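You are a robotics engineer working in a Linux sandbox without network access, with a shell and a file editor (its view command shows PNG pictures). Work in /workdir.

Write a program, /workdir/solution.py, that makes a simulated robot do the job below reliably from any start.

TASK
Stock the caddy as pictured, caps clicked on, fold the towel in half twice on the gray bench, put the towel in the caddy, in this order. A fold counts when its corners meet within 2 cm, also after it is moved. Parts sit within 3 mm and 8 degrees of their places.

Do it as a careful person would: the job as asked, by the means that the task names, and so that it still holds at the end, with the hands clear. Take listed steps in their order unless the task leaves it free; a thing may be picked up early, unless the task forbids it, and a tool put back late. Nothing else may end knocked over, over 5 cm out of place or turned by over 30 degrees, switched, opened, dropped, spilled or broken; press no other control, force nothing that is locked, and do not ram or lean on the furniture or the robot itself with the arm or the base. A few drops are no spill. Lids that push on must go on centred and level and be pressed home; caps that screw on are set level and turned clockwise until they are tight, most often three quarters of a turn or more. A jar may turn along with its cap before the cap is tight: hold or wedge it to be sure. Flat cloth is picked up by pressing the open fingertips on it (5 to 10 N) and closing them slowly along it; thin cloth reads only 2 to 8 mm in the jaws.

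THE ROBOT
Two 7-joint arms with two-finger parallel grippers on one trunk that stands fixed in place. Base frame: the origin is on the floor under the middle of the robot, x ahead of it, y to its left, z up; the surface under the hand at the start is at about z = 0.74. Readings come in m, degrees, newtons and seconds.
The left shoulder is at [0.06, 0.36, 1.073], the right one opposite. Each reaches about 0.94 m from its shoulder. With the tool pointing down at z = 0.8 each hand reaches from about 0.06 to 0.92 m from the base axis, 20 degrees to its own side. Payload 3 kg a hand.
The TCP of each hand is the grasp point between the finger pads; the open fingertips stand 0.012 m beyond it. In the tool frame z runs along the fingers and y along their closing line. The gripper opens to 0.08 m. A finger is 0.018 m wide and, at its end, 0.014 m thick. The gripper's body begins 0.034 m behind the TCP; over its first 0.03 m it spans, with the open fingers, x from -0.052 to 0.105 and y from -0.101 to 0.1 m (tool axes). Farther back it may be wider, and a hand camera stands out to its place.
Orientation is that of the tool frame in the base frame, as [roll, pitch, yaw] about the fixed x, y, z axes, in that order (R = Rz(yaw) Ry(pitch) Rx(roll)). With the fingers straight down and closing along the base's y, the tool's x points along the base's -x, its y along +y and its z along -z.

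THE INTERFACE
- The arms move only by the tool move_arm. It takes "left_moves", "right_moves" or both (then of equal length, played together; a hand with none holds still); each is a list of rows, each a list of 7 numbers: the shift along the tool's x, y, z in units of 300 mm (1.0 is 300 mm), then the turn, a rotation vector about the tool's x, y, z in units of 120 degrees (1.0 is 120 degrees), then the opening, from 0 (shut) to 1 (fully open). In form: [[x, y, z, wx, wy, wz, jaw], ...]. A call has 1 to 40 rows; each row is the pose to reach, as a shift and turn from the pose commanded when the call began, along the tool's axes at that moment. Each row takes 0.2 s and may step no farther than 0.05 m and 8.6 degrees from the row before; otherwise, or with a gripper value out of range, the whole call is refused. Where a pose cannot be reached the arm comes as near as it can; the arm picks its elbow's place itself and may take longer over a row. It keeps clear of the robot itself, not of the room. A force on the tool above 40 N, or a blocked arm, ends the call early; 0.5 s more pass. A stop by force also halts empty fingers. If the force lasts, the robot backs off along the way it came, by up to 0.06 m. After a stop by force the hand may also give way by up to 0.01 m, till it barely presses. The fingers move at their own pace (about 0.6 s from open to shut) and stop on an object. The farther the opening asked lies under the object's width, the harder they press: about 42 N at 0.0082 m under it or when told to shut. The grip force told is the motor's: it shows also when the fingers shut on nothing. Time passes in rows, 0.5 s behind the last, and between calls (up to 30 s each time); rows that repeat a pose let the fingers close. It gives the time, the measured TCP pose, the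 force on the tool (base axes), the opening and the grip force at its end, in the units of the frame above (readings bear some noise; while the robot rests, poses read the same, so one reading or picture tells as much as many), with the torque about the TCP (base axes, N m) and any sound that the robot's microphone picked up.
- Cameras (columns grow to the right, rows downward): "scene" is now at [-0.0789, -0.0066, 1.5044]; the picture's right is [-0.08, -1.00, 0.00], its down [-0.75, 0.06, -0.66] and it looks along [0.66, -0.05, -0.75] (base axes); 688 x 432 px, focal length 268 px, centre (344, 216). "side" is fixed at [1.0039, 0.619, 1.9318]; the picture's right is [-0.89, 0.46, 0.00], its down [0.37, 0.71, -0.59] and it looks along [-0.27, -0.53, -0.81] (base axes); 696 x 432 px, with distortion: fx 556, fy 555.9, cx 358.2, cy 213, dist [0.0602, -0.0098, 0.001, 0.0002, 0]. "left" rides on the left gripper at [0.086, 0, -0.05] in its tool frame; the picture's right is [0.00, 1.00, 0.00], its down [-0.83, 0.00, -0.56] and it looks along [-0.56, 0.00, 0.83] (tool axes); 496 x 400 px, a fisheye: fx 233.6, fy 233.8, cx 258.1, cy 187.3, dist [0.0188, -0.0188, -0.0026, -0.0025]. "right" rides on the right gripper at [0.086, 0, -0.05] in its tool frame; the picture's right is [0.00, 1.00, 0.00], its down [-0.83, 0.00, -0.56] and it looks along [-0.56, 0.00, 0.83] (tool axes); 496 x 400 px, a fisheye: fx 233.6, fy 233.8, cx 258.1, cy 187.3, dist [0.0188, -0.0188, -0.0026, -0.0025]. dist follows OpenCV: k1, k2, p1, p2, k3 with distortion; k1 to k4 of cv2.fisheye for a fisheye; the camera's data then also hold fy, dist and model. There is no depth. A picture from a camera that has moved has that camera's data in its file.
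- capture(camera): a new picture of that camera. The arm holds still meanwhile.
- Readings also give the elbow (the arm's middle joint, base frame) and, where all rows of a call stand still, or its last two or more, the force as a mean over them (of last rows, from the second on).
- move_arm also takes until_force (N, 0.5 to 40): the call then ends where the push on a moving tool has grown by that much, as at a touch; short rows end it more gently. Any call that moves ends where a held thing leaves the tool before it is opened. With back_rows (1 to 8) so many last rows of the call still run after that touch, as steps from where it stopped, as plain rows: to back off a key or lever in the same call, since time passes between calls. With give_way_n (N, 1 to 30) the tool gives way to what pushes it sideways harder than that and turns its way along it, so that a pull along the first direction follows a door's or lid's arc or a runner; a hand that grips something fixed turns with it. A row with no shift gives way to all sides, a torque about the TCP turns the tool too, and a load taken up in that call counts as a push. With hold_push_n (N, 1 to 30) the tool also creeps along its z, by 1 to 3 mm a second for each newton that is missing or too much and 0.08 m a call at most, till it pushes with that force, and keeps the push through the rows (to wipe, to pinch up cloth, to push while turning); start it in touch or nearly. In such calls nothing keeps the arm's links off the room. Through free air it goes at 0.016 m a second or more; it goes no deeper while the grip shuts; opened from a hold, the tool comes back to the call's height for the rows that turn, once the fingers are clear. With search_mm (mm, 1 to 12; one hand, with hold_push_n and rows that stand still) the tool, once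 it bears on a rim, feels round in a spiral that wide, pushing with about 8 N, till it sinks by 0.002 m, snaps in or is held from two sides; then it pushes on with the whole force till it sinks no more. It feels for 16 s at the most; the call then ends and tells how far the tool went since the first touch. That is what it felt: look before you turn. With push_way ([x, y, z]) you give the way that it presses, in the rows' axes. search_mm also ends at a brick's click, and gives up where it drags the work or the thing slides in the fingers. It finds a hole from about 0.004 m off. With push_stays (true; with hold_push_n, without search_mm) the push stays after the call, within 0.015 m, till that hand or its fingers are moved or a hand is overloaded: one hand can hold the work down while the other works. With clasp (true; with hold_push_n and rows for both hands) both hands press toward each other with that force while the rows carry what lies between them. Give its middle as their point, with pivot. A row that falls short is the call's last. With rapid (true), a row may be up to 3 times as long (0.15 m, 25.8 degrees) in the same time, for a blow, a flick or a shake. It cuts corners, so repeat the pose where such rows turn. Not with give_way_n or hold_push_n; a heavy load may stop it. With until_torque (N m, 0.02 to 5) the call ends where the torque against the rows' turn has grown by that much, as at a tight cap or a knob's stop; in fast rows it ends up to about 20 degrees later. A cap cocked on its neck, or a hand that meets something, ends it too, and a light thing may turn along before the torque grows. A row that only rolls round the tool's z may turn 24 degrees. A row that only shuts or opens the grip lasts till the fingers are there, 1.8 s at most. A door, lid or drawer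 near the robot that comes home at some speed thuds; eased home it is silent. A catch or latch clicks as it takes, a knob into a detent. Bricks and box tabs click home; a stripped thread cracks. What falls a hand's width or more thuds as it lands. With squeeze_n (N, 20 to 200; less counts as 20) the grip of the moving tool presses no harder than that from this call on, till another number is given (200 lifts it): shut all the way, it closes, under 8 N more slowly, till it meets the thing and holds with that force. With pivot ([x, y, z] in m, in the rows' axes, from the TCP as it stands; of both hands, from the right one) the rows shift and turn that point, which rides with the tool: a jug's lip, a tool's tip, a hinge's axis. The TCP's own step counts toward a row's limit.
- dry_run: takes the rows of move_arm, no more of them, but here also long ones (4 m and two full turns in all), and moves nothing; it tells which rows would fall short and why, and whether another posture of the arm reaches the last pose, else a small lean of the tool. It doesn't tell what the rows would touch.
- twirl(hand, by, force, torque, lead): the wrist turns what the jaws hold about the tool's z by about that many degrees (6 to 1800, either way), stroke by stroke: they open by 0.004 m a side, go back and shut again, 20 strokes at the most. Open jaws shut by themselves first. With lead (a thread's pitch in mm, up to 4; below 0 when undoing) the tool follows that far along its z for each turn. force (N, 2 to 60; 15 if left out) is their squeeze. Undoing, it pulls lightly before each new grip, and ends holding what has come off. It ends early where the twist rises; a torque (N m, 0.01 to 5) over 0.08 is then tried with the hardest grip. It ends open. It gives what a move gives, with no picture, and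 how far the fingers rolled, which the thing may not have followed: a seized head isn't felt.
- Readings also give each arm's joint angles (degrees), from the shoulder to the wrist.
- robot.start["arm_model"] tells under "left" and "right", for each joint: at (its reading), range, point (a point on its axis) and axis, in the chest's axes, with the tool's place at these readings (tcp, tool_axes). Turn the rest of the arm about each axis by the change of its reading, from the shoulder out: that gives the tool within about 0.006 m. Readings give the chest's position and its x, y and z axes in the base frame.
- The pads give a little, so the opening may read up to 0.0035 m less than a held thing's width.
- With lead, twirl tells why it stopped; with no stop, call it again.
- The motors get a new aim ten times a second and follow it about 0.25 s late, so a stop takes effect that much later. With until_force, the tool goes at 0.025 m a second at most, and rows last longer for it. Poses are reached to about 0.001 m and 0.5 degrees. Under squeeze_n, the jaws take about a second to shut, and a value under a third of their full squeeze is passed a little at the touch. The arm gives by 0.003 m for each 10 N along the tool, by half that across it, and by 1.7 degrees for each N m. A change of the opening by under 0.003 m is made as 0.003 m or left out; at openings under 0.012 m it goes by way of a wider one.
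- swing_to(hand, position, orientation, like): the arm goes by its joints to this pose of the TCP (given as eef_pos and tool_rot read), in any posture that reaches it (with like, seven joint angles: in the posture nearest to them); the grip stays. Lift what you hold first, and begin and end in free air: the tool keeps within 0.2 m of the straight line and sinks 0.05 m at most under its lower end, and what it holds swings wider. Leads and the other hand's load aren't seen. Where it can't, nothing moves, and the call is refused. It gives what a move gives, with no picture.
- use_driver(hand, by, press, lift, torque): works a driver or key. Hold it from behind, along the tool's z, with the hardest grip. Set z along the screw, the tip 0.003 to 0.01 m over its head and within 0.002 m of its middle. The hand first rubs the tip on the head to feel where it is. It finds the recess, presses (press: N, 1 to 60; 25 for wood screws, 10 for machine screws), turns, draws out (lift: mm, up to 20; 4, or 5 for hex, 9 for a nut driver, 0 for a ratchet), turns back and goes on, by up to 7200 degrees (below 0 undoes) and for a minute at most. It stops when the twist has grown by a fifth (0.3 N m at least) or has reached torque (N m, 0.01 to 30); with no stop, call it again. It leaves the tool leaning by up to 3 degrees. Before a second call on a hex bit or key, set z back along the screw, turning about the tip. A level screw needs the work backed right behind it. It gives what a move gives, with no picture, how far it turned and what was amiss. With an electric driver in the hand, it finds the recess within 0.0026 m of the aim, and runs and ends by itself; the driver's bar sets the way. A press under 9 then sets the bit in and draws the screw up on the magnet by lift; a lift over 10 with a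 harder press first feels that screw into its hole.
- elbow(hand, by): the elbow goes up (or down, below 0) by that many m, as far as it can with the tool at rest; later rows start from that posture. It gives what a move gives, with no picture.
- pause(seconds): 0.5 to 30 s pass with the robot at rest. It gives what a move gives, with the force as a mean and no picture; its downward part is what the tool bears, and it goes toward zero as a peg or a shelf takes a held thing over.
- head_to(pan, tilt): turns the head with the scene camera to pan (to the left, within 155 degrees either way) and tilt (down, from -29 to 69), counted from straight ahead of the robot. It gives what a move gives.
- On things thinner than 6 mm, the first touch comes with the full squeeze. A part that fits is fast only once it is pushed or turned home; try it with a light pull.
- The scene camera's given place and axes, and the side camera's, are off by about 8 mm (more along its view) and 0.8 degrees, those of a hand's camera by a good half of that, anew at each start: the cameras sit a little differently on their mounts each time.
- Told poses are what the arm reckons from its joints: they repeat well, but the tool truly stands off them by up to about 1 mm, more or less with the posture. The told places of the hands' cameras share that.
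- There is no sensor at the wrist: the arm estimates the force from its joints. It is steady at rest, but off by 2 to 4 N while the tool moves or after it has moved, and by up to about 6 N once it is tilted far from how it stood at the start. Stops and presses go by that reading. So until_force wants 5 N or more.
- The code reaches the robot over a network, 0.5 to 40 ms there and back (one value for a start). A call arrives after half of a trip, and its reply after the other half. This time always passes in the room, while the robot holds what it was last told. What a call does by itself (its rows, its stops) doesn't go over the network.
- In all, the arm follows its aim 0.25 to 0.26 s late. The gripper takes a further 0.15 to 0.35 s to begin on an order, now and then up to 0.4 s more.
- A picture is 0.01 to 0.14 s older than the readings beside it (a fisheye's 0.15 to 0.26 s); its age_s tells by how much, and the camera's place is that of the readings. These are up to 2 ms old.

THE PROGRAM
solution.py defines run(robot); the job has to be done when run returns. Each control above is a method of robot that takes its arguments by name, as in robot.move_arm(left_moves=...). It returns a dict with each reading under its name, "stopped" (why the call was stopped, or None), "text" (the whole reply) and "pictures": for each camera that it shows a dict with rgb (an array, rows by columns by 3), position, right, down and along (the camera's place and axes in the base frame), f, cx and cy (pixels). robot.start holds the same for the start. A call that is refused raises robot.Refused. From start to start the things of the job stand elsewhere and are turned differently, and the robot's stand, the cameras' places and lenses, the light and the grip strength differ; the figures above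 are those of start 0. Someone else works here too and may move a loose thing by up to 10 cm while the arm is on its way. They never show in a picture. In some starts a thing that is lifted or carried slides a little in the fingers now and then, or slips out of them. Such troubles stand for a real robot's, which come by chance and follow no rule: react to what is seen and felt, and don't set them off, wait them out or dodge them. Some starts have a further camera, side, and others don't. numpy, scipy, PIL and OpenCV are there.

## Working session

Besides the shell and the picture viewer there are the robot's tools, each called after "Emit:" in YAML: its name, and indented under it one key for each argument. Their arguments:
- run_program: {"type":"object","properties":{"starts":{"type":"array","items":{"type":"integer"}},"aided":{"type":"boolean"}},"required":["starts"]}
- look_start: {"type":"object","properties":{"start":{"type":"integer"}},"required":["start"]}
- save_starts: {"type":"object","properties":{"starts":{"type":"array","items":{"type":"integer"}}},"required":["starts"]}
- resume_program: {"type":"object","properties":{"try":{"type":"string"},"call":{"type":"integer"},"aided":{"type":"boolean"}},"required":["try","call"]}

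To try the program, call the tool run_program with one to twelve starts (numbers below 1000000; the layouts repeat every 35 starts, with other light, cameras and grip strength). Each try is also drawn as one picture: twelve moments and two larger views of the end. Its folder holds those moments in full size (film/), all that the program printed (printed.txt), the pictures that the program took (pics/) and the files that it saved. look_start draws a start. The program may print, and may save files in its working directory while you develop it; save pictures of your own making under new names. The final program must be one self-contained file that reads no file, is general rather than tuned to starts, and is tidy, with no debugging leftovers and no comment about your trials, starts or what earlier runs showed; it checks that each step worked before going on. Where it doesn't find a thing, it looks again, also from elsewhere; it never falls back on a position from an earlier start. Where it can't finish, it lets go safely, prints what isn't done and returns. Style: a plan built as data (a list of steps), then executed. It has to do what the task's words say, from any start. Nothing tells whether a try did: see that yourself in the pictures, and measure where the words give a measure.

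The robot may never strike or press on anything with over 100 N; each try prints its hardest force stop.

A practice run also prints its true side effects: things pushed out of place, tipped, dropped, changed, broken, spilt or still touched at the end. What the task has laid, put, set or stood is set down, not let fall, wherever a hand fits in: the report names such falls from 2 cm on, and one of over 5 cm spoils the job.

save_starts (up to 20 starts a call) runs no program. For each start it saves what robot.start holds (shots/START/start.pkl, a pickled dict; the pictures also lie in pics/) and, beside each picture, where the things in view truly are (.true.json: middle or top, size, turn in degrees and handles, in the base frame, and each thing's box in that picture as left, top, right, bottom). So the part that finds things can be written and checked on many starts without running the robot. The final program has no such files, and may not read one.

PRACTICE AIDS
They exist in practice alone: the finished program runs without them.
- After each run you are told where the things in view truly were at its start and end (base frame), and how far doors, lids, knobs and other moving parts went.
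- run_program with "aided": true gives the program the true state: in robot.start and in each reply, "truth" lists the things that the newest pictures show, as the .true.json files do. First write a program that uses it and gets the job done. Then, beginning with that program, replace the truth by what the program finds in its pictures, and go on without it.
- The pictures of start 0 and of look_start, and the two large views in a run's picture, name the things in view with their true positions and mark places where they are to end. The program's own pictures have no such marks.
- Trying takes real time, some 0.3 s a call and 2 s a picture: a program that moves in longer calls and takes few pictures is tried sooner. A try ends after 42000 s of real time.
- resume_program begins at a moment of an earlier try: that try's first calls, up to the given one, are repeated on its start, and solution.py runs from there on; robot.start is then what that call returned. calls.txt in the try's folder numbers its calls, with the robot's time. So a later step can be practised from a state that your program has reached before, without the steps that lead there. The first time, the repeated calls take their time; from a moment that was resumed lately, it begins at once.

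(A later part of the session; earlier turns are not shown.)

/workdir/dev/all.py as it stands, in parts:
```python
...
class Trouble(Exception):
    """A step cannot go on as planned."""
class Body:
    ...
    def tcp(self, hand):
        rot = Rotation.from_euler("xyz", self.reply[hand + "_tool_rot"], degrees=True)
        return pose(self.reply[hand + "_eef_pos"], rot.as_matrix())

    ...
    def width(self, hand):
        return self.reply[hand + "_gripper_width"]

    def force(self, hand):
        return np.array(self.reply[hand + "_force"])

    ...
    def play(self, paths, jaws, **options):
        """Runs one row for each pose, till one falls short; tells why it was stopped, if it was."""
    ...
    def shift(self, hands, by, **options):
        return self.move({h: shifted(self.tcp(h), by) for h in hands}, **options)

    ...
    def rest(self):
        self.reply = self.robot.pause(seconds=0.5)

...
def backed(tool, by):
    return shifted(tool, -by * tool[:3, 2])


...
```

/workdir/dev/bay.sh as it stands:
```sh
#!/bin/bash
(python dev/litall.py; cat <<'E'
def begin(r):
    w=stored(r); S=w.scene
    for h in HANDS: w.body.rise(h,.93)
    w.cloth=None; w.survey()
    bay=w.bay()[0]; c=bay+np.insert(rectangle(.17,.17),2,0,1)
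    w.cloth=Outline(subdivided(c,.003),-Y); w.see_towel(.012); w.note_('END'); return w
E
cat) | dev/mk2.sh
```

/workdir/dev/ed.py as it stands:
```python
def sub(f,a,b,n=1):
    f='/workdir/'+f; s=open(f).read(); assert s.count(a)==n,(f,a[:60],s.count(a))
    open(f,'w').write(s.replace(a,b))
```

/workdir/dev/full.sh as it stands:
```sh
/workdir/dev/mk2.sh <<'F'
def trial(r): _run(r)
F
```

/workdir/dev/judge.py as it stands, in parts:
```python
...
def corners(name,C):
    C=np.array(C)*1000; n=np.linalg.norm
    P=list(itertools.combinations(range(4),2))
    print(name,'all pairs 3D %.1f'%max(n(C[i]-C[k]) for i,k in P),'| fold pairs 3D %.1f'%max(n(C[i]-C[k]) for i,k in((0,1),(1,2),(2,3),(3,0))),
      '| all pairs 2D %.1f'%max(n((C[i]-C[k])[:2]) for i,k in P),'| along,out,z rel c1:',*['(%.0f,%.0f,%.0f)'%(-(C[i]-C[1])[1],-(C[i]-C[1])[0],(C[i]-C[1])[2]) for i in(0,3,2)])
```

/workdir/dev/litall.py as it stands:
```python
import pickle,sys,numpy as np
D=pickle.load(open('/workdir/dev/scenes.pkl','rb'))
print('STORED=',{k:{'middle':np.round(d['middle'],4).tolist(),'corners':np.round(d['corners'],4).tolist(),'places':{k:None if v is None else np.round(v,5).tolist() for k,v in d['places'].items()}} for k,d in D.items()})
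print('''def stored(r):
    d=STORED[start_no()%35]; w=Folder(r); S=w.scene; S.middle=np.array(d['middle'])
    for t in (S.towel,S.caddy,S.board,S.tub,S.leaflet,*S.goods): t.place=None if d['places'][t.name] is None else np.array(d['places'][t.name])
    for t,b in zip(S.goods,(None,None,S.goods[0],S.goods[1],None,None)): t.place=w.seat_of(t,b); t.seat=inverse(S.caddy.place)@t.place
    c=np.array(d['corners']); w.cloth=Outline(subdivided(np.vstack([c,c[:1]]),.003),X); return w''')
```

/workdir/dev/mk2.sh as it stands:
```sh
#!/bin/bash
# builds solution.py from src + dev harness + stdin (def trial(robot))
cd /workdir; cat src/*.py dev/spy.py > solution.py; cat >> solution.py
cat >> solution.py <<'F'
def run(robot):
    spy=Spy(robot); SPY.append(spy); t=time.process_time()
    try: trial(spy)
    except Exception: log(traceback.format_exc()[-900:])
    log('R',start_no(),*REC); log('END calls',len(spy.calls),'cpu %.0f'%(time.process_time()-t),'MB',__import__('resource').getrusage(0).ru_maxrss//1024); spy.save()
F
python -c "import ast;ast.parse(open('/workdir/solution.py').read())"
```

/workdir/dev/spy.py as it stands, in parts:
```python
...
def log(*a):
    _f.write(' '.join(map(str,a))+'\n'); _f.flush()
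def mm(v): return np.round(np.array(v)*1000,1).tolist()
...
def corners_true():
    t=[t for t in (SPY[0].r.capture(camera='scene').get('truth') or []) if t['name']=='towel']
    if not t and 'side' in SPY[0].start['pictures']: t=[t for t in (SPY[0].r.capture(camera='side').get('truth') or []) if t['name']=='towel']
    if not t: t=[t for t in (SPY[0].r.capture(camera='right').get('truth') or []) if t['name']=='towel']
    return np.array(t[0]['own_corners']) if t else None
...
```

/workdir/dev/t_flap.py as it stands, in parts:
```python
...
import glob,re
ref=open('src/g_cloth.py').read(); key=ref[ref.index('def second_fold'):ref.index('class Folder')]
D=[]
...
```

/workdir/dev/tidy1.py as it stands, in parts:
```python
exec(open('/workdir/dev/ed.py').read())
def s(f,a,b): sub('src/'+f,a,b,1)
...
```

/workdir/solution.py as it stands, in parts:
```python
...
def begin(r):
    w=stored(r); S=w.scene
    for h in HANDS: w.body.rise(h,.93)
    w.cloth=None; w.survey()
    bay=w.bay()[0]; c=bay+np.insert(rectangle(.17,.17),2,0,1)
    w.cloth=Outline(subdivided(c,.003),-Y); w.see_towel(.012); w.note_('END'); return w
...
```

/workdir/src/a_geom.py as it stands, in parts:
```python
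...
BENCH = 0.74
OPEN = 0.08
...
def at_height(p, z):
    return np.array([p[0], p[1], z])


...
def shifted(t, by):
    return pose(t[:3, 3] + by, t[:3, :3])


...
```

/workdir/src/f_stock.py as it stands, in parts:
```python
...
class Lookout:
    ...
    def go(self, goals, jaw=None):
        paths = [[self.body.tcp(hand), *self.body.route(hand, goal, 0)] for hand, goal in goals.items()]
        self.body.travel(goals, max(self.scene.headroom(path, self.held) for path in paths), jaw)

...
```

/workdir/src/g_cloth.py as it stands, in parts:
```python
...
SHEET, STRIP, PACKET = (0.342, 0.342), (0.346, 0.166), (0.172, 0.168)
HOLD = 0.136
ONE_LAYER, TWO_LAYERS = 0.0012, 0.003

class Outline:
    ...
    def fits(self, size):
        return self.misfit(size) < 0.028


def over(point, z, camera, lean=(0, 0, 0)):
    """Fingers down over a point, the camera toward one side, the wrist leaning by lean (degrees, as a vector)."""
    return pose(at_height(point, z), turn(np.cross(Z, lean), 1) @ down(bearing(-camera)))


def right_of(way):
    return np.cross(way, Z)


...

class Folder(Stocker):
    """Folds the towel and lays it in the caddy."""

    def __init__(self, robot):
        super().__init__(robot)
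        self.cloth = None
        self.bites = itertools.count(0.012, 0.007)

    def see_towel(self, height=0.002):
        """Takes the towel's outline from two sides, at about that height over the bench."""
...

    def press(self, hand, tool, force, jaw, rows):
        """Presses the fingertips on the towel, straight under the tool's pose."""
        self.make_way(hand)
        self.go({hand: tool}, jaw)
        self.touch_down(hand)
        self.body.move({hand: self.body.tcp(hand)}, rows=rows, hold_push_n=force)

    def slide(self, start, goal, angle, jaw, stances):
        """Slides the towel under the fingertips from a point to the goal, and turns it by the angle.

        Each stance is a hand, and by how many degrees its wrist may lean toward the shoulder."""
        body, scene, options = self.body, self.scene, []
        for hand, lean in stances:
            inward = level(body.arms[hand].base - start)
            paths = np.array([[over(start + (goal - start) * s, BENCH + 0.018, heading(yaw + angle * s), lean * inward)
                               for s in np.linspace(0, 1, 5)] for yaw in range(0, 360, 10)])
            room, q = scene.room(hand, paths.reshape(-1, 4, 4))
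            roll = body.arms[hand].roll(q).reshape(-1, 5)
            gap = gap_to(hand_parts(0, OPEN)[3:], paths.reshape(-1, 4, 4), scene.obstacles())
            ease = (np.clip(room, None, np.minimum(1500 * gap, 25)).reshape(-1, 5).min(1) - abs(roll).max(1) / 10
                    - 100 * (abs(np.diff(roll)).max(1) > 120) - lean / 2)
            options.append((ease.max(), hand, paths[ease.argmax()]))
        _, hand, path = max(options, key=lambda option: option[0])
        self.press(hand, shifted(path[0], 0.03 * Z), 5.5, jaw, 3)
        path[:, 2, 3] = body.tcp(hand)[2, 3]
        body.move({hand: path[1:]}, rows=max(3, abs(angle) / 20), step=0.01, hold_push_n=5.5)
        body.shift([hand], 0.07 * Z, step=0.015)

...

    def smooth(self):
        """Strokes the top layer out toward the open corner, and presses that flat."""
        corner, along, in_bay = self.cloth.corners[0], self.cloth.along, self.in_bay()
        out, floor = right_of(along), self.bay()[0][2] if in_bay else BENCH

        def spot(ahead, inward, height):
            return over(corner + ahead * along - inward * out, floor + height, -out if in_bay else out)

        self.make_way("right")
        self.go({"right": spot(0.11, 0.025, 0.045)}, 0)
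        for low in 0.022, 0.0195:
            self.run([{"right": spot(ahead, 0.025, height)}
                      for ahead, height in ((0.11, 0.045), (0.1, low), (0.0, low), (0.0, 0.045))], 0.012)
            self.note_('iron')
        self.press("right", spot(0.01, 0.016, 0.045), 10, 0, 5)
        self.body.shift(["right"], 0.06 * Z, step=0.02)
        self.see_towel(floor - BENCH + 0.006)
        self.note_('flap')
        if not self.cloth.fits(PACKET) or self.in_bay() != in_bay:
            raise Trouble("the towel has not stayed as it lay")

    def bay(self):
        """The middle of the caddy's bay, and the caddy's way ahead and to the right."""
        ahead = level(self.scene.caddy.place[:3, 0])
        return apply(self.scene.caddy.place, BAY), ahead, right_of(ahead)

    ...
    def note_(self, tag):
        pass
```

Emit:
resume_program:
  try: "097_start1268"
  call: 450
  aided: true

```text
start 1268: the program ran to its end; ended at 940 s after 59 calls; force stops 0; side effects: none; picture: runs/101_start1268/film.png
truly, at the start (base frame, m): polish bottle middle [0.58, 0.21, 0.758], turned 78.0 degrees; cleaner bottle middle [0.448, 0.198, 0.795], turned 134.0 degrees; red buffing block middle [0.399, 0.143, 0.782], turned -96.0 degrees; blue buffing block middle [0.599, 0.134, 0.76], turned 23.0 degrees; black bottle cap middle [0.308, 0.129, 0.76], turned 24.0 degrees; black bottle cap middle [0.353, 0.242, 0.748], turned -16.0 degrees; towel middle [0.467, -0.171, 0.741], its own corners [[0.293, 0.009, 0.741], [0.292, -0.333, 0.741], [0.633, -0.343, 0.741], [0.634, 0.0, 0.741]], 100% lying open; gray bench top [0.647, -0.17, 0.74], turned 90.0 degrees; caddy top [0.481, -0.5, 0.746], turned -90.0 degrees; care kit leaflet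 middle [0.81, -0.102, 0.873], turned -72.0 degrees; caddy middle [0.452, -0.5, 0.752], turned -90.0 degrees; towel tub middle [0.723, 0.292, 0.77], turned -99.0 degrees; care goods board middle [0.418, 0.155, 0.746], turned -82.0 degrees
truly, at the end (base frame, m): polish bottle middle [0.329, -0.413, 0.789], turned -88.0 degrees; cleaner bottle middle [0.329, -0.471, 0.789], turned -90.0 degrees; red buffing block middle [0.329, -0.53, 0.776], turned -90.0 degrees; blue buffing block middle [0.329, -0.589, 0.776], turned -90.0 degrees; black bottle cap middle [0.329, -0.413, 0.83], turned -108.0 degrees; black bottle cap middle [0.329, -0.471, 0.83], turned -137.0 degrees; towel middle [0.485, -0.424, 0.76], its own corners [[0.487, -0.343, 0.741], [0.466, -0.39, 0.748], [0.463, -0.389, 0.75], [0.462, -0.388, 0.752]], 22% lying open; gray bench top [0.647, -0.17, 0.74], turned 90.0 degrees; caddy top [0.481, -0.5, 0.746], turned -90.0 degrees; caddy middle [0.452, -0.5, 0.752], turned -90.0 degrees
```

```bash
cd /workdir; cut -c1-260 runs/101*/log.txt | grep -v SURVEY; python -c "
import cv2,glob,numpy as np
cv2.imwrite('dev/a.png',np.hstack([cv2.imread(f) for f in sorted(glob.glob('runs/101*/c?.png'))]))"
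```

```text
#40 t893   towel [167.6, 183.9, 157.2, 169.1] misfit 16 dir -91 1,-1
0.0195 [ 0.6 -1.9 -0.7]
0.018 [-0.4 -1.9 -0.3]
0.0165 [-0.4 -1.7  0.4]
R 1268 END[7,5 -9,-1 -6,-1 z15,3 M21] iron[2,4 -8,-3 -6,-2 z13,3 M16] iron[-41,-1 -2,4 -1,2 z18,3 M45] iron[-47,-21 -2,4 -1,3 z-7,4 M53]
END calls 56 cpu 6 MB 319
```

View /workdir/dev/a.png

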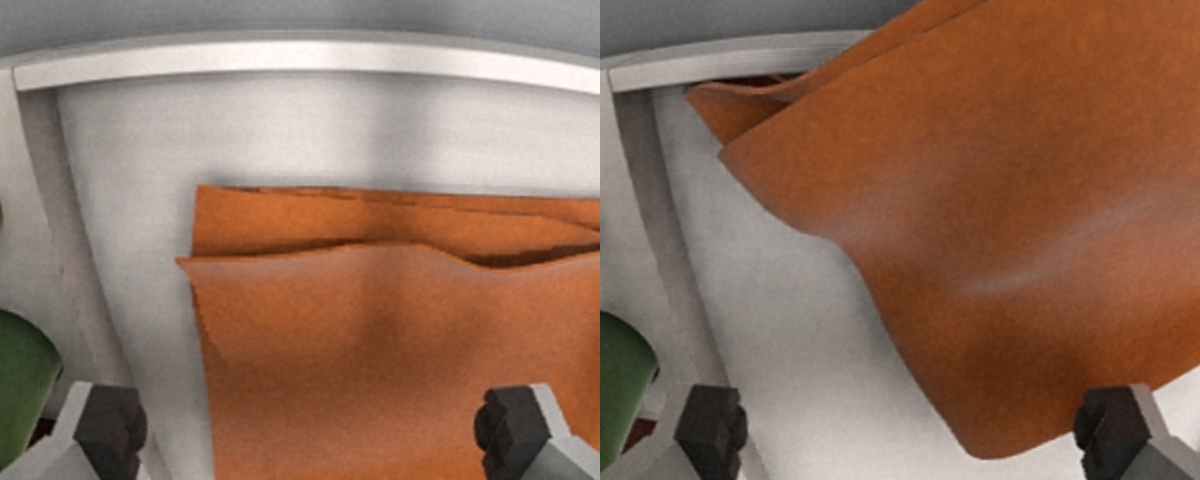

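```bash
cd /workdir && dev/bay.sh <<'E'
def trial(r):
    w=begin(r); b=w.body; corner,along=w.cloth.corners[0],w.cloth.along; out=right_of(along); floor=w.bay()[0][2]
    spot=lambda a,i,h:over(corner+a*along-i*out,floor+h,-out,1.0*along)
    def pic(n):
        w.go({'right':over(corner+.03*along-.03*out,floor+.06,-along)},OPEN); w.body.rest()
        p=r.capture(camera='right')['pictures']['right']; cv2.imwrite('c%d.png'%n,cv2.resize(np.asarray(p['rgb'])[60:300,110:410,::-1],None,fx=2,fy=2,interpolation=cv2.INTER_CUBIC))
    for k in range(2):
      for pin in .14,.078:
        w.press('right',spot(pin,.02,.04),5.5,0,3); t=b.tcp('right'); way=t[:3,1]*np.sign(-along@t[:3,1]); log(pin,mm(t[2,3]-floor),b.force('right'))
        jaws=[*np.linspace(0,OPEN,11)[1:],OPEN,OPEN]
        b.play({'right':[shifted(t,way*j/2) for j in [0]+jaws[:-1]]},jaws); log(b.force('right'),b.width('right'))
        b.shift(['right'],.03*Z,step=.015); w.note_('iron'); log(corners_true()[1])
      pic(k)
E
```

```text
(no output)
```

Emit:
resume_program:
  try: "097_start1268"
  call: 450
  aided: true

```text
start 1268: the program ran to its end; ended at 1003 s after 84 calls; force stops 0; side effects: none; picture: runs/102_start1268/film.png
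truly, at the start (base frame, m): polish bottle middle [0.58, 0.21, 0.758], turned 78.0 degrees; cleaner bottle middle [0.448, 0.198, 0.795], turned 134.0 degrees; red buffing block middle [0.399, 0.143, 0.782], turned -96.0 degrees; blue buffing block middle [0.599, 0.134, 0.76], turned 23.0 degrees; black bottle cap middle [0.308, 0.129, 0.76], turned 24.0 degrees; black bottle cap middle [0.353, 0.242, 0.748], turned -16.0 degrees; towel middle [0.467, -0.171, 0.741], its own corners [[0.293, 0.009, 0.741], [0.292, -0.333, 0.741], [0.633, -0.343, 0.741], [0.634, 0.0, 0.741]], 100% lying open; gray bench top [0.647, -0.17, 0.74], turned 90.0 degrees; caddy top [0.481, -0.5, 0.746], turned -90.0 degrees; care kit leaflet middle [0.81, -0.102, 0.873], turned -72.0 degrees; caddy middle [0.452, -0.5, 0.752], turned -90.0 degrees; towel tub middle [0.723, 0.292, 0.77], turned -99.0 degrees; care goods board middle [0.418, 0.155, 0.746], turned -82.0 degrees
truly, at the end (base frame, m): polish bottle middle [0.329, -0.413, 0.789], turned -88.0 degrees; cleaner bottle middle [0.329, -0.471, 0.789], turned -90.0 degrees; red buffing block middle [0.329, -0.53, 0.776], turned -90.0 degrees; blue buffing block middle [0.329, -0.589, 0.776], turned -90.0 degrees; black bottle cap middle [0.329, -0.413, 0.83], turned -108.0 degrees; black bottle cap middle [0.329, -0.471, 0.83], turned -137.0 degrees; towel middle [0.476, -0.434, 0.759], its own corners [[0.405, -0.383, 0.771], [0.417, -0.388, 0.747], [0.417, -0.387, 0.748], [0.411, -0.387, 0.75]], 20% lying open; gray bench top [0.647, -0.17, 0.74], turned 90.0 degrees; caddy top [0.481, -0.5, 0.746], turned -90.0 degrees; caddy middle [0.452, -0.5, 0.752], turned -90.0 degrees
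```

```bash
cd /workdir; cut -c1-360 runs/102*/log.txt | grep -v "SURVEY\|TOUCH"; python -c "
import cv2,glob,numpy as np
cv2.imwrite('dev/a.png',np.hstack([cv2.imread(f) for f in sorted(glob.glob('runs/102*/c?.png'))]))"
```

```text
#40 t894   towel [166.4, 184.9, 156.4, 171.3] misfit 17 dir -91 -0,-2
0.14 17.1 [-0.1 -0.6  5.1]
[ 0.3 -2.8  3.1] 0.0797
[ 0.403 -0.423  0.747]
0.078 17.2 [-0.8 -2.9  4.9]
[ 1.  -2.4  3.1] 0.0798
[ 0.406 -0.402  0.747]
0.14 17.3 [ 0.4 -1.1  5. ]
[ 0.6 -1.4  1.8] 0.0799
[ 0.415 -0.387  0.747]
0.078 17.0 [-0.5 -0.1  5.4]
[ 0.2 -5.3  5. ] 0.0792
[ 0.418 -0.389  0.747]
R 1268 END[7,5 -9,-1 -6,-1 z15,3 M21] iron[7,6 -8,-1 -6,-1 z15,3 M20] iron[4,6 -8,-1 -6,-1 z11,4 M16] iron[2,7 0,3 0,1 z12,4 M14] iron[-9,12 -2,7 -2,1 z25,2 M29]
END calls 76 cpu 7 MB 319
```

View /workdir/dev/a.png

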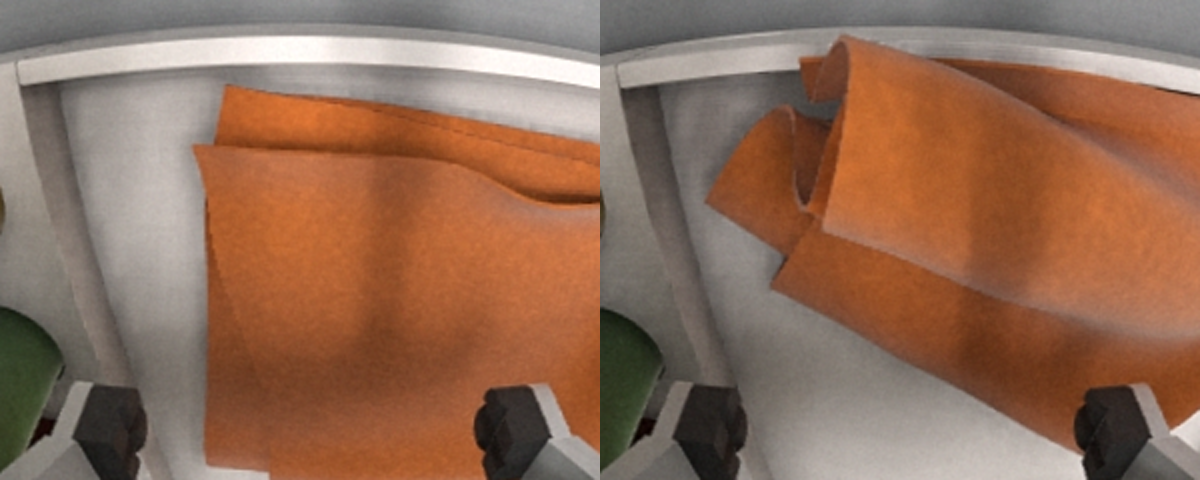

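```bash
cd /workdir && dev/bay.sh <<'E'
def trial(r):
    w=begin(r); b=w.body; corner,along=w.cloth.corners[0],w.cloth.along; out=right_of(along); floor=w.bay()[0][2]
    def pic(n):
        w.go({'right':over(corner+.03*along-.03*out,floor+.06,-along)},OPEN); w.body.rest()
        p=r.capture(camera='right')['pictures']['right']; cv2.imwrite('c%d.png'%n,cv2.resize(np.asarray(p['rgb'])[60:300,110:410,::-1],None,fx=2,fy=2,interpolation=cv2.INTER_CUBIC))
    def astride(pin,jaw,rise):
        lean=np.degrees(rise/(jaw+.014)); t=over(pin,pin[2],-out,lean*along); back=t[:3,1]*np.sign(along@t[:3,1])
        return shifted(t,-back*(jaw/2+.014)-.012*t[:3,2])
    for k,(ahead,rise) in enumerate(((.095,.002),(.095,.0013),(.14,.0013),(.095,.0013))):
        pin=at_height(corner+ahead*along-.02*out,floor+.03); first=astride(pin,.01,rise)
        w.press('right',first,7,.01,3); pin[2]+=b.tcp('right')[2,3]-first[2,3]; log(mm(pin[2]-floor),b.force('right'))
        jaws=[*np.linspace(.01,OPEN,11)[1:],OPEN,OPEN]
        b.play({'right':[astride(pin,j,rise) for j in [.01]+jaws[:-1]]},jaws); log(b.force('right'),b.width('right'))
        b.shift(['right'],.03*Z,step=.015); w.note_('iron'); log(corners_true()[1])
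        if k in(1,3): pic(k)
E
```

```text
(no output)
```

Emit:
resume_program:
  try: "097_start1268"
  call: 450
  aided: true

```text
start 1268: the program ran to its end; ended at 998 s after 84 calls; force stops 0; side effects: none; picture: runs/103_start1268/film.png
truly, at the start (base frame, m): polish bottle middle [0.58, 0.21, 0.758], turned 78.0 degrees; cleaner bottle middle [0.448, 0.198, 0.795], turned 134.0 degrees; red buffing block middle [0.399, 0.143, 0.782], turned -96.0 degrees; blue buffing block middle [0.599, 0.134, 0.76], turned 23.0 degrees; black bottle cap middle [0.308, 0.129, 0.76], turned 24.0 degrees; black bottle cap middle [0.353, 0.242, 0.748], turned -16.0 degrees; towel middle [0.467, -0.171, 0.741], its own corners [[0.293, 0.009, 0.741], [0.292, -0.333, 0.741], [0.633, -0.343, 0.741], [0.634, 0.0, 0.741]], 100% lying open; gray bench top [0.647, -0.17, 0.74], turned 90.0 degrees; caddy top [0.481, -0.5, 0.746], turned -90.0 degrees; care kit leaflet middle [0.81, -0.102, 0.873], turned -72.0 degrees; caddy middle [0.452, -0.5, 0.752], turned -90.0 degrees; towel tub middle [0.723, 0.292, 0.77], turned -99.0 degrees; care goods board middle [0.418, 0.155, 0.746], turned -82.0 degrees
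truly, at the end (base frame, m): polish bottle middle [0.329, -0.413, 0.789], turned -88.0 degrees; cleaner bottle middle [0.329, -0.471, 0.789], turned -90.0 degrees; red buffing block middle [0.329, -0.53, 0.776], turned -90.0 degrees; blue buffing block middle [0.329, -0.589, 0.776], turned -90.0 degrees; black bottle cap middle [0.329, -0.413, 0.83], turned -108.0 degrees; black bottle cap middle [0.329, -0.471, 0.83], turned -137.0 degrees; towel middle [0.48, -0.504, 0.751], its own corners [[0.4, -0.426, 0.757], [0.405, -0.423, 0.747], [0.406, -0.416, 0.748], [0.406, -0.414, 0.751]], 27% lying open; gray bench top [0.647, -0.17, 0.74], turned 90.0 degrees; caddy top [0.481, -0.5, 0.746], turned -90.0 degrees; caddy middle [0.452, -0.5, 0.752], turned -90.0 degrees
```

```bash
cd /workdir; cut -c1-360 runs/103*/log.txt | grep -v "SURVEY\|TOUCH"; python -c "
import cv2,glob,numpy as np
cv2.imwrite('dev/a.png',np.hstack([cv2.imread(f) for f in sorted(glob.glob('runs/103*/c?.png'))]))"
```

```text
#40 t893   towel [168.1, 184.5, 157.0, 170.1] misfit 16 dir -90 0,-1
4.3 [-0.7 -0.1  6.1]
[-0.3 -3.9  5.9] 0.0799
[ 0.398 -0.426  0.747]
4.7 [-0.7  0.2  7.1]
[ 0.1 -2.3  5.5] 0.0799
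[ 0.401 -0.426  0.747]
4.3 [-3.3 -1.   4.9]
[-0.2 -3.2  8.6] 0.0794
[ 0.403 -0.424  0.747]
4.5 [-0.5  1.1  6. ]
[-0.4 -0.9  3. ] 0.0799
[ 0.405 -0.423  0.747]
R 1268 END[7,5 -9,-1 -6,-1 z15,3 M21] iron[4,5 -9,-2 -7,-1 z11,4 M16] iron[4,5 -9,-1 -7,-1 z10,4 M16] iron[3,5 -9,-1 -7,-1 z11,3 M16] iron[3,5 -9,-1 -7,-1 z10,4 M15]
END calls 76 cpu 7 MB 320
```

View /workdir/dev/a.png

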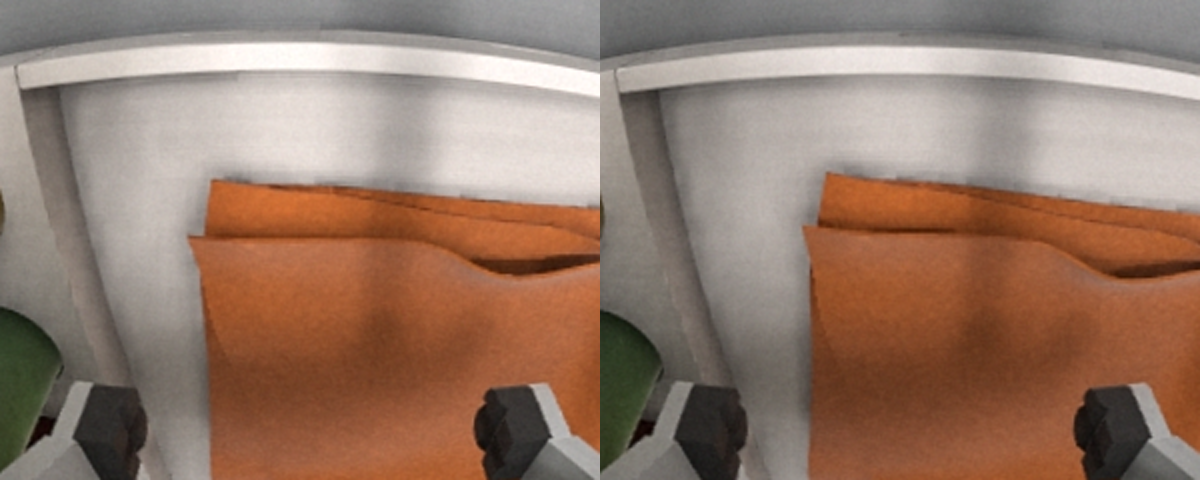

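```bash
cd /workdir && python - <<'P'
import re
exec(open('dev/ed.py').read())
s=open('src/g_cloth.py').read()
a=s.index('    def smooth(self):'); b=s.index('    def bay(self):')
s=s[:a]+'''    def smooth(self):
        """Holds the folded towel down with one finger while the other strokes its top layer out to the open corner."""
        body, along, in_bay = self.body, self.cloth.along, self.in_bay()
        camera = right_of(-along if in_bay else along)
        floor = self.bay()[0][2] if in_bay else BENCH
        pin = at_height(self.cloth.corners[0] + 0.1 * along - 0.02 * right_of(along), floor + 0.025)
        jaws = [*np.linspace(0.012, OPEN, 11), OPEN, OPEN]
        for higher in 0.004, 0.002:
            path = np.array([stroking(pin, along, camera, jaw, higher) for jaw in jaws[:-1]])
            self.press("right", path[0], 7, jaws[0])
            path[:, 2, 3] += body.tcp("right")[2, 3] - path[0, 2, 3]
            body.play({"right": path}, jaws[1:])
            body.shift(["right"], 0.03 * Z, step=0.015)
            self.note_('iron')
        if not self.see_towel(floor - BENCH + 0.006).fits(PACKET) or self.in_bay() != in_bay:
            raise Trouble("the towel has not stayed as it lay")

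'''+s[b:]
open('src/g_cloth.py','w').write(s)
sub('src/g_cloth.py','''class Folder(Stocker):''','''def stroking(pin, along, camera, jaw, higher):
    """The hand with the outer edge of one fingertip on a point, and the other, back along the way, so much higher."""
    span = jaw + FINGER
    tool = over(pin, pin[2], camera, np.degrees(higher / span) * along)
    toward_pin = tool[:3, 1] * np.sign(along @ tool[:3, 1])
    return backed(shifted(tool, (jaw / 2 - span) * toward_pin), 0.012)


class Folder(Stocker):''')
sub('src/g_cloth.py','HOLD = 0.136\n','HOLD, FINGER = 0.136, 0.014\n')
sub('src/g_cloth.py','def press(self, hand, tool, force, jaw, rows):','def press(self, hand, tool, force, jaw):')
sub('src/g_cloth.py','rows=rows, hold_push_n=force)','rows=3, hold_push_n=force)')
sub('src/g_cloth.py','0.03 * Z), 5.5, jaw, 3)','0.03 * Z), 5.5, jaw)')
P
grep -n "FINGER" src/*.py | head; dev/full.sh
```

```text
src/g_cloth.py:6:HOLD, FINGER = 0.136, 0.014
src/g_cloth.py:95:    span = jaw + FINGER
```

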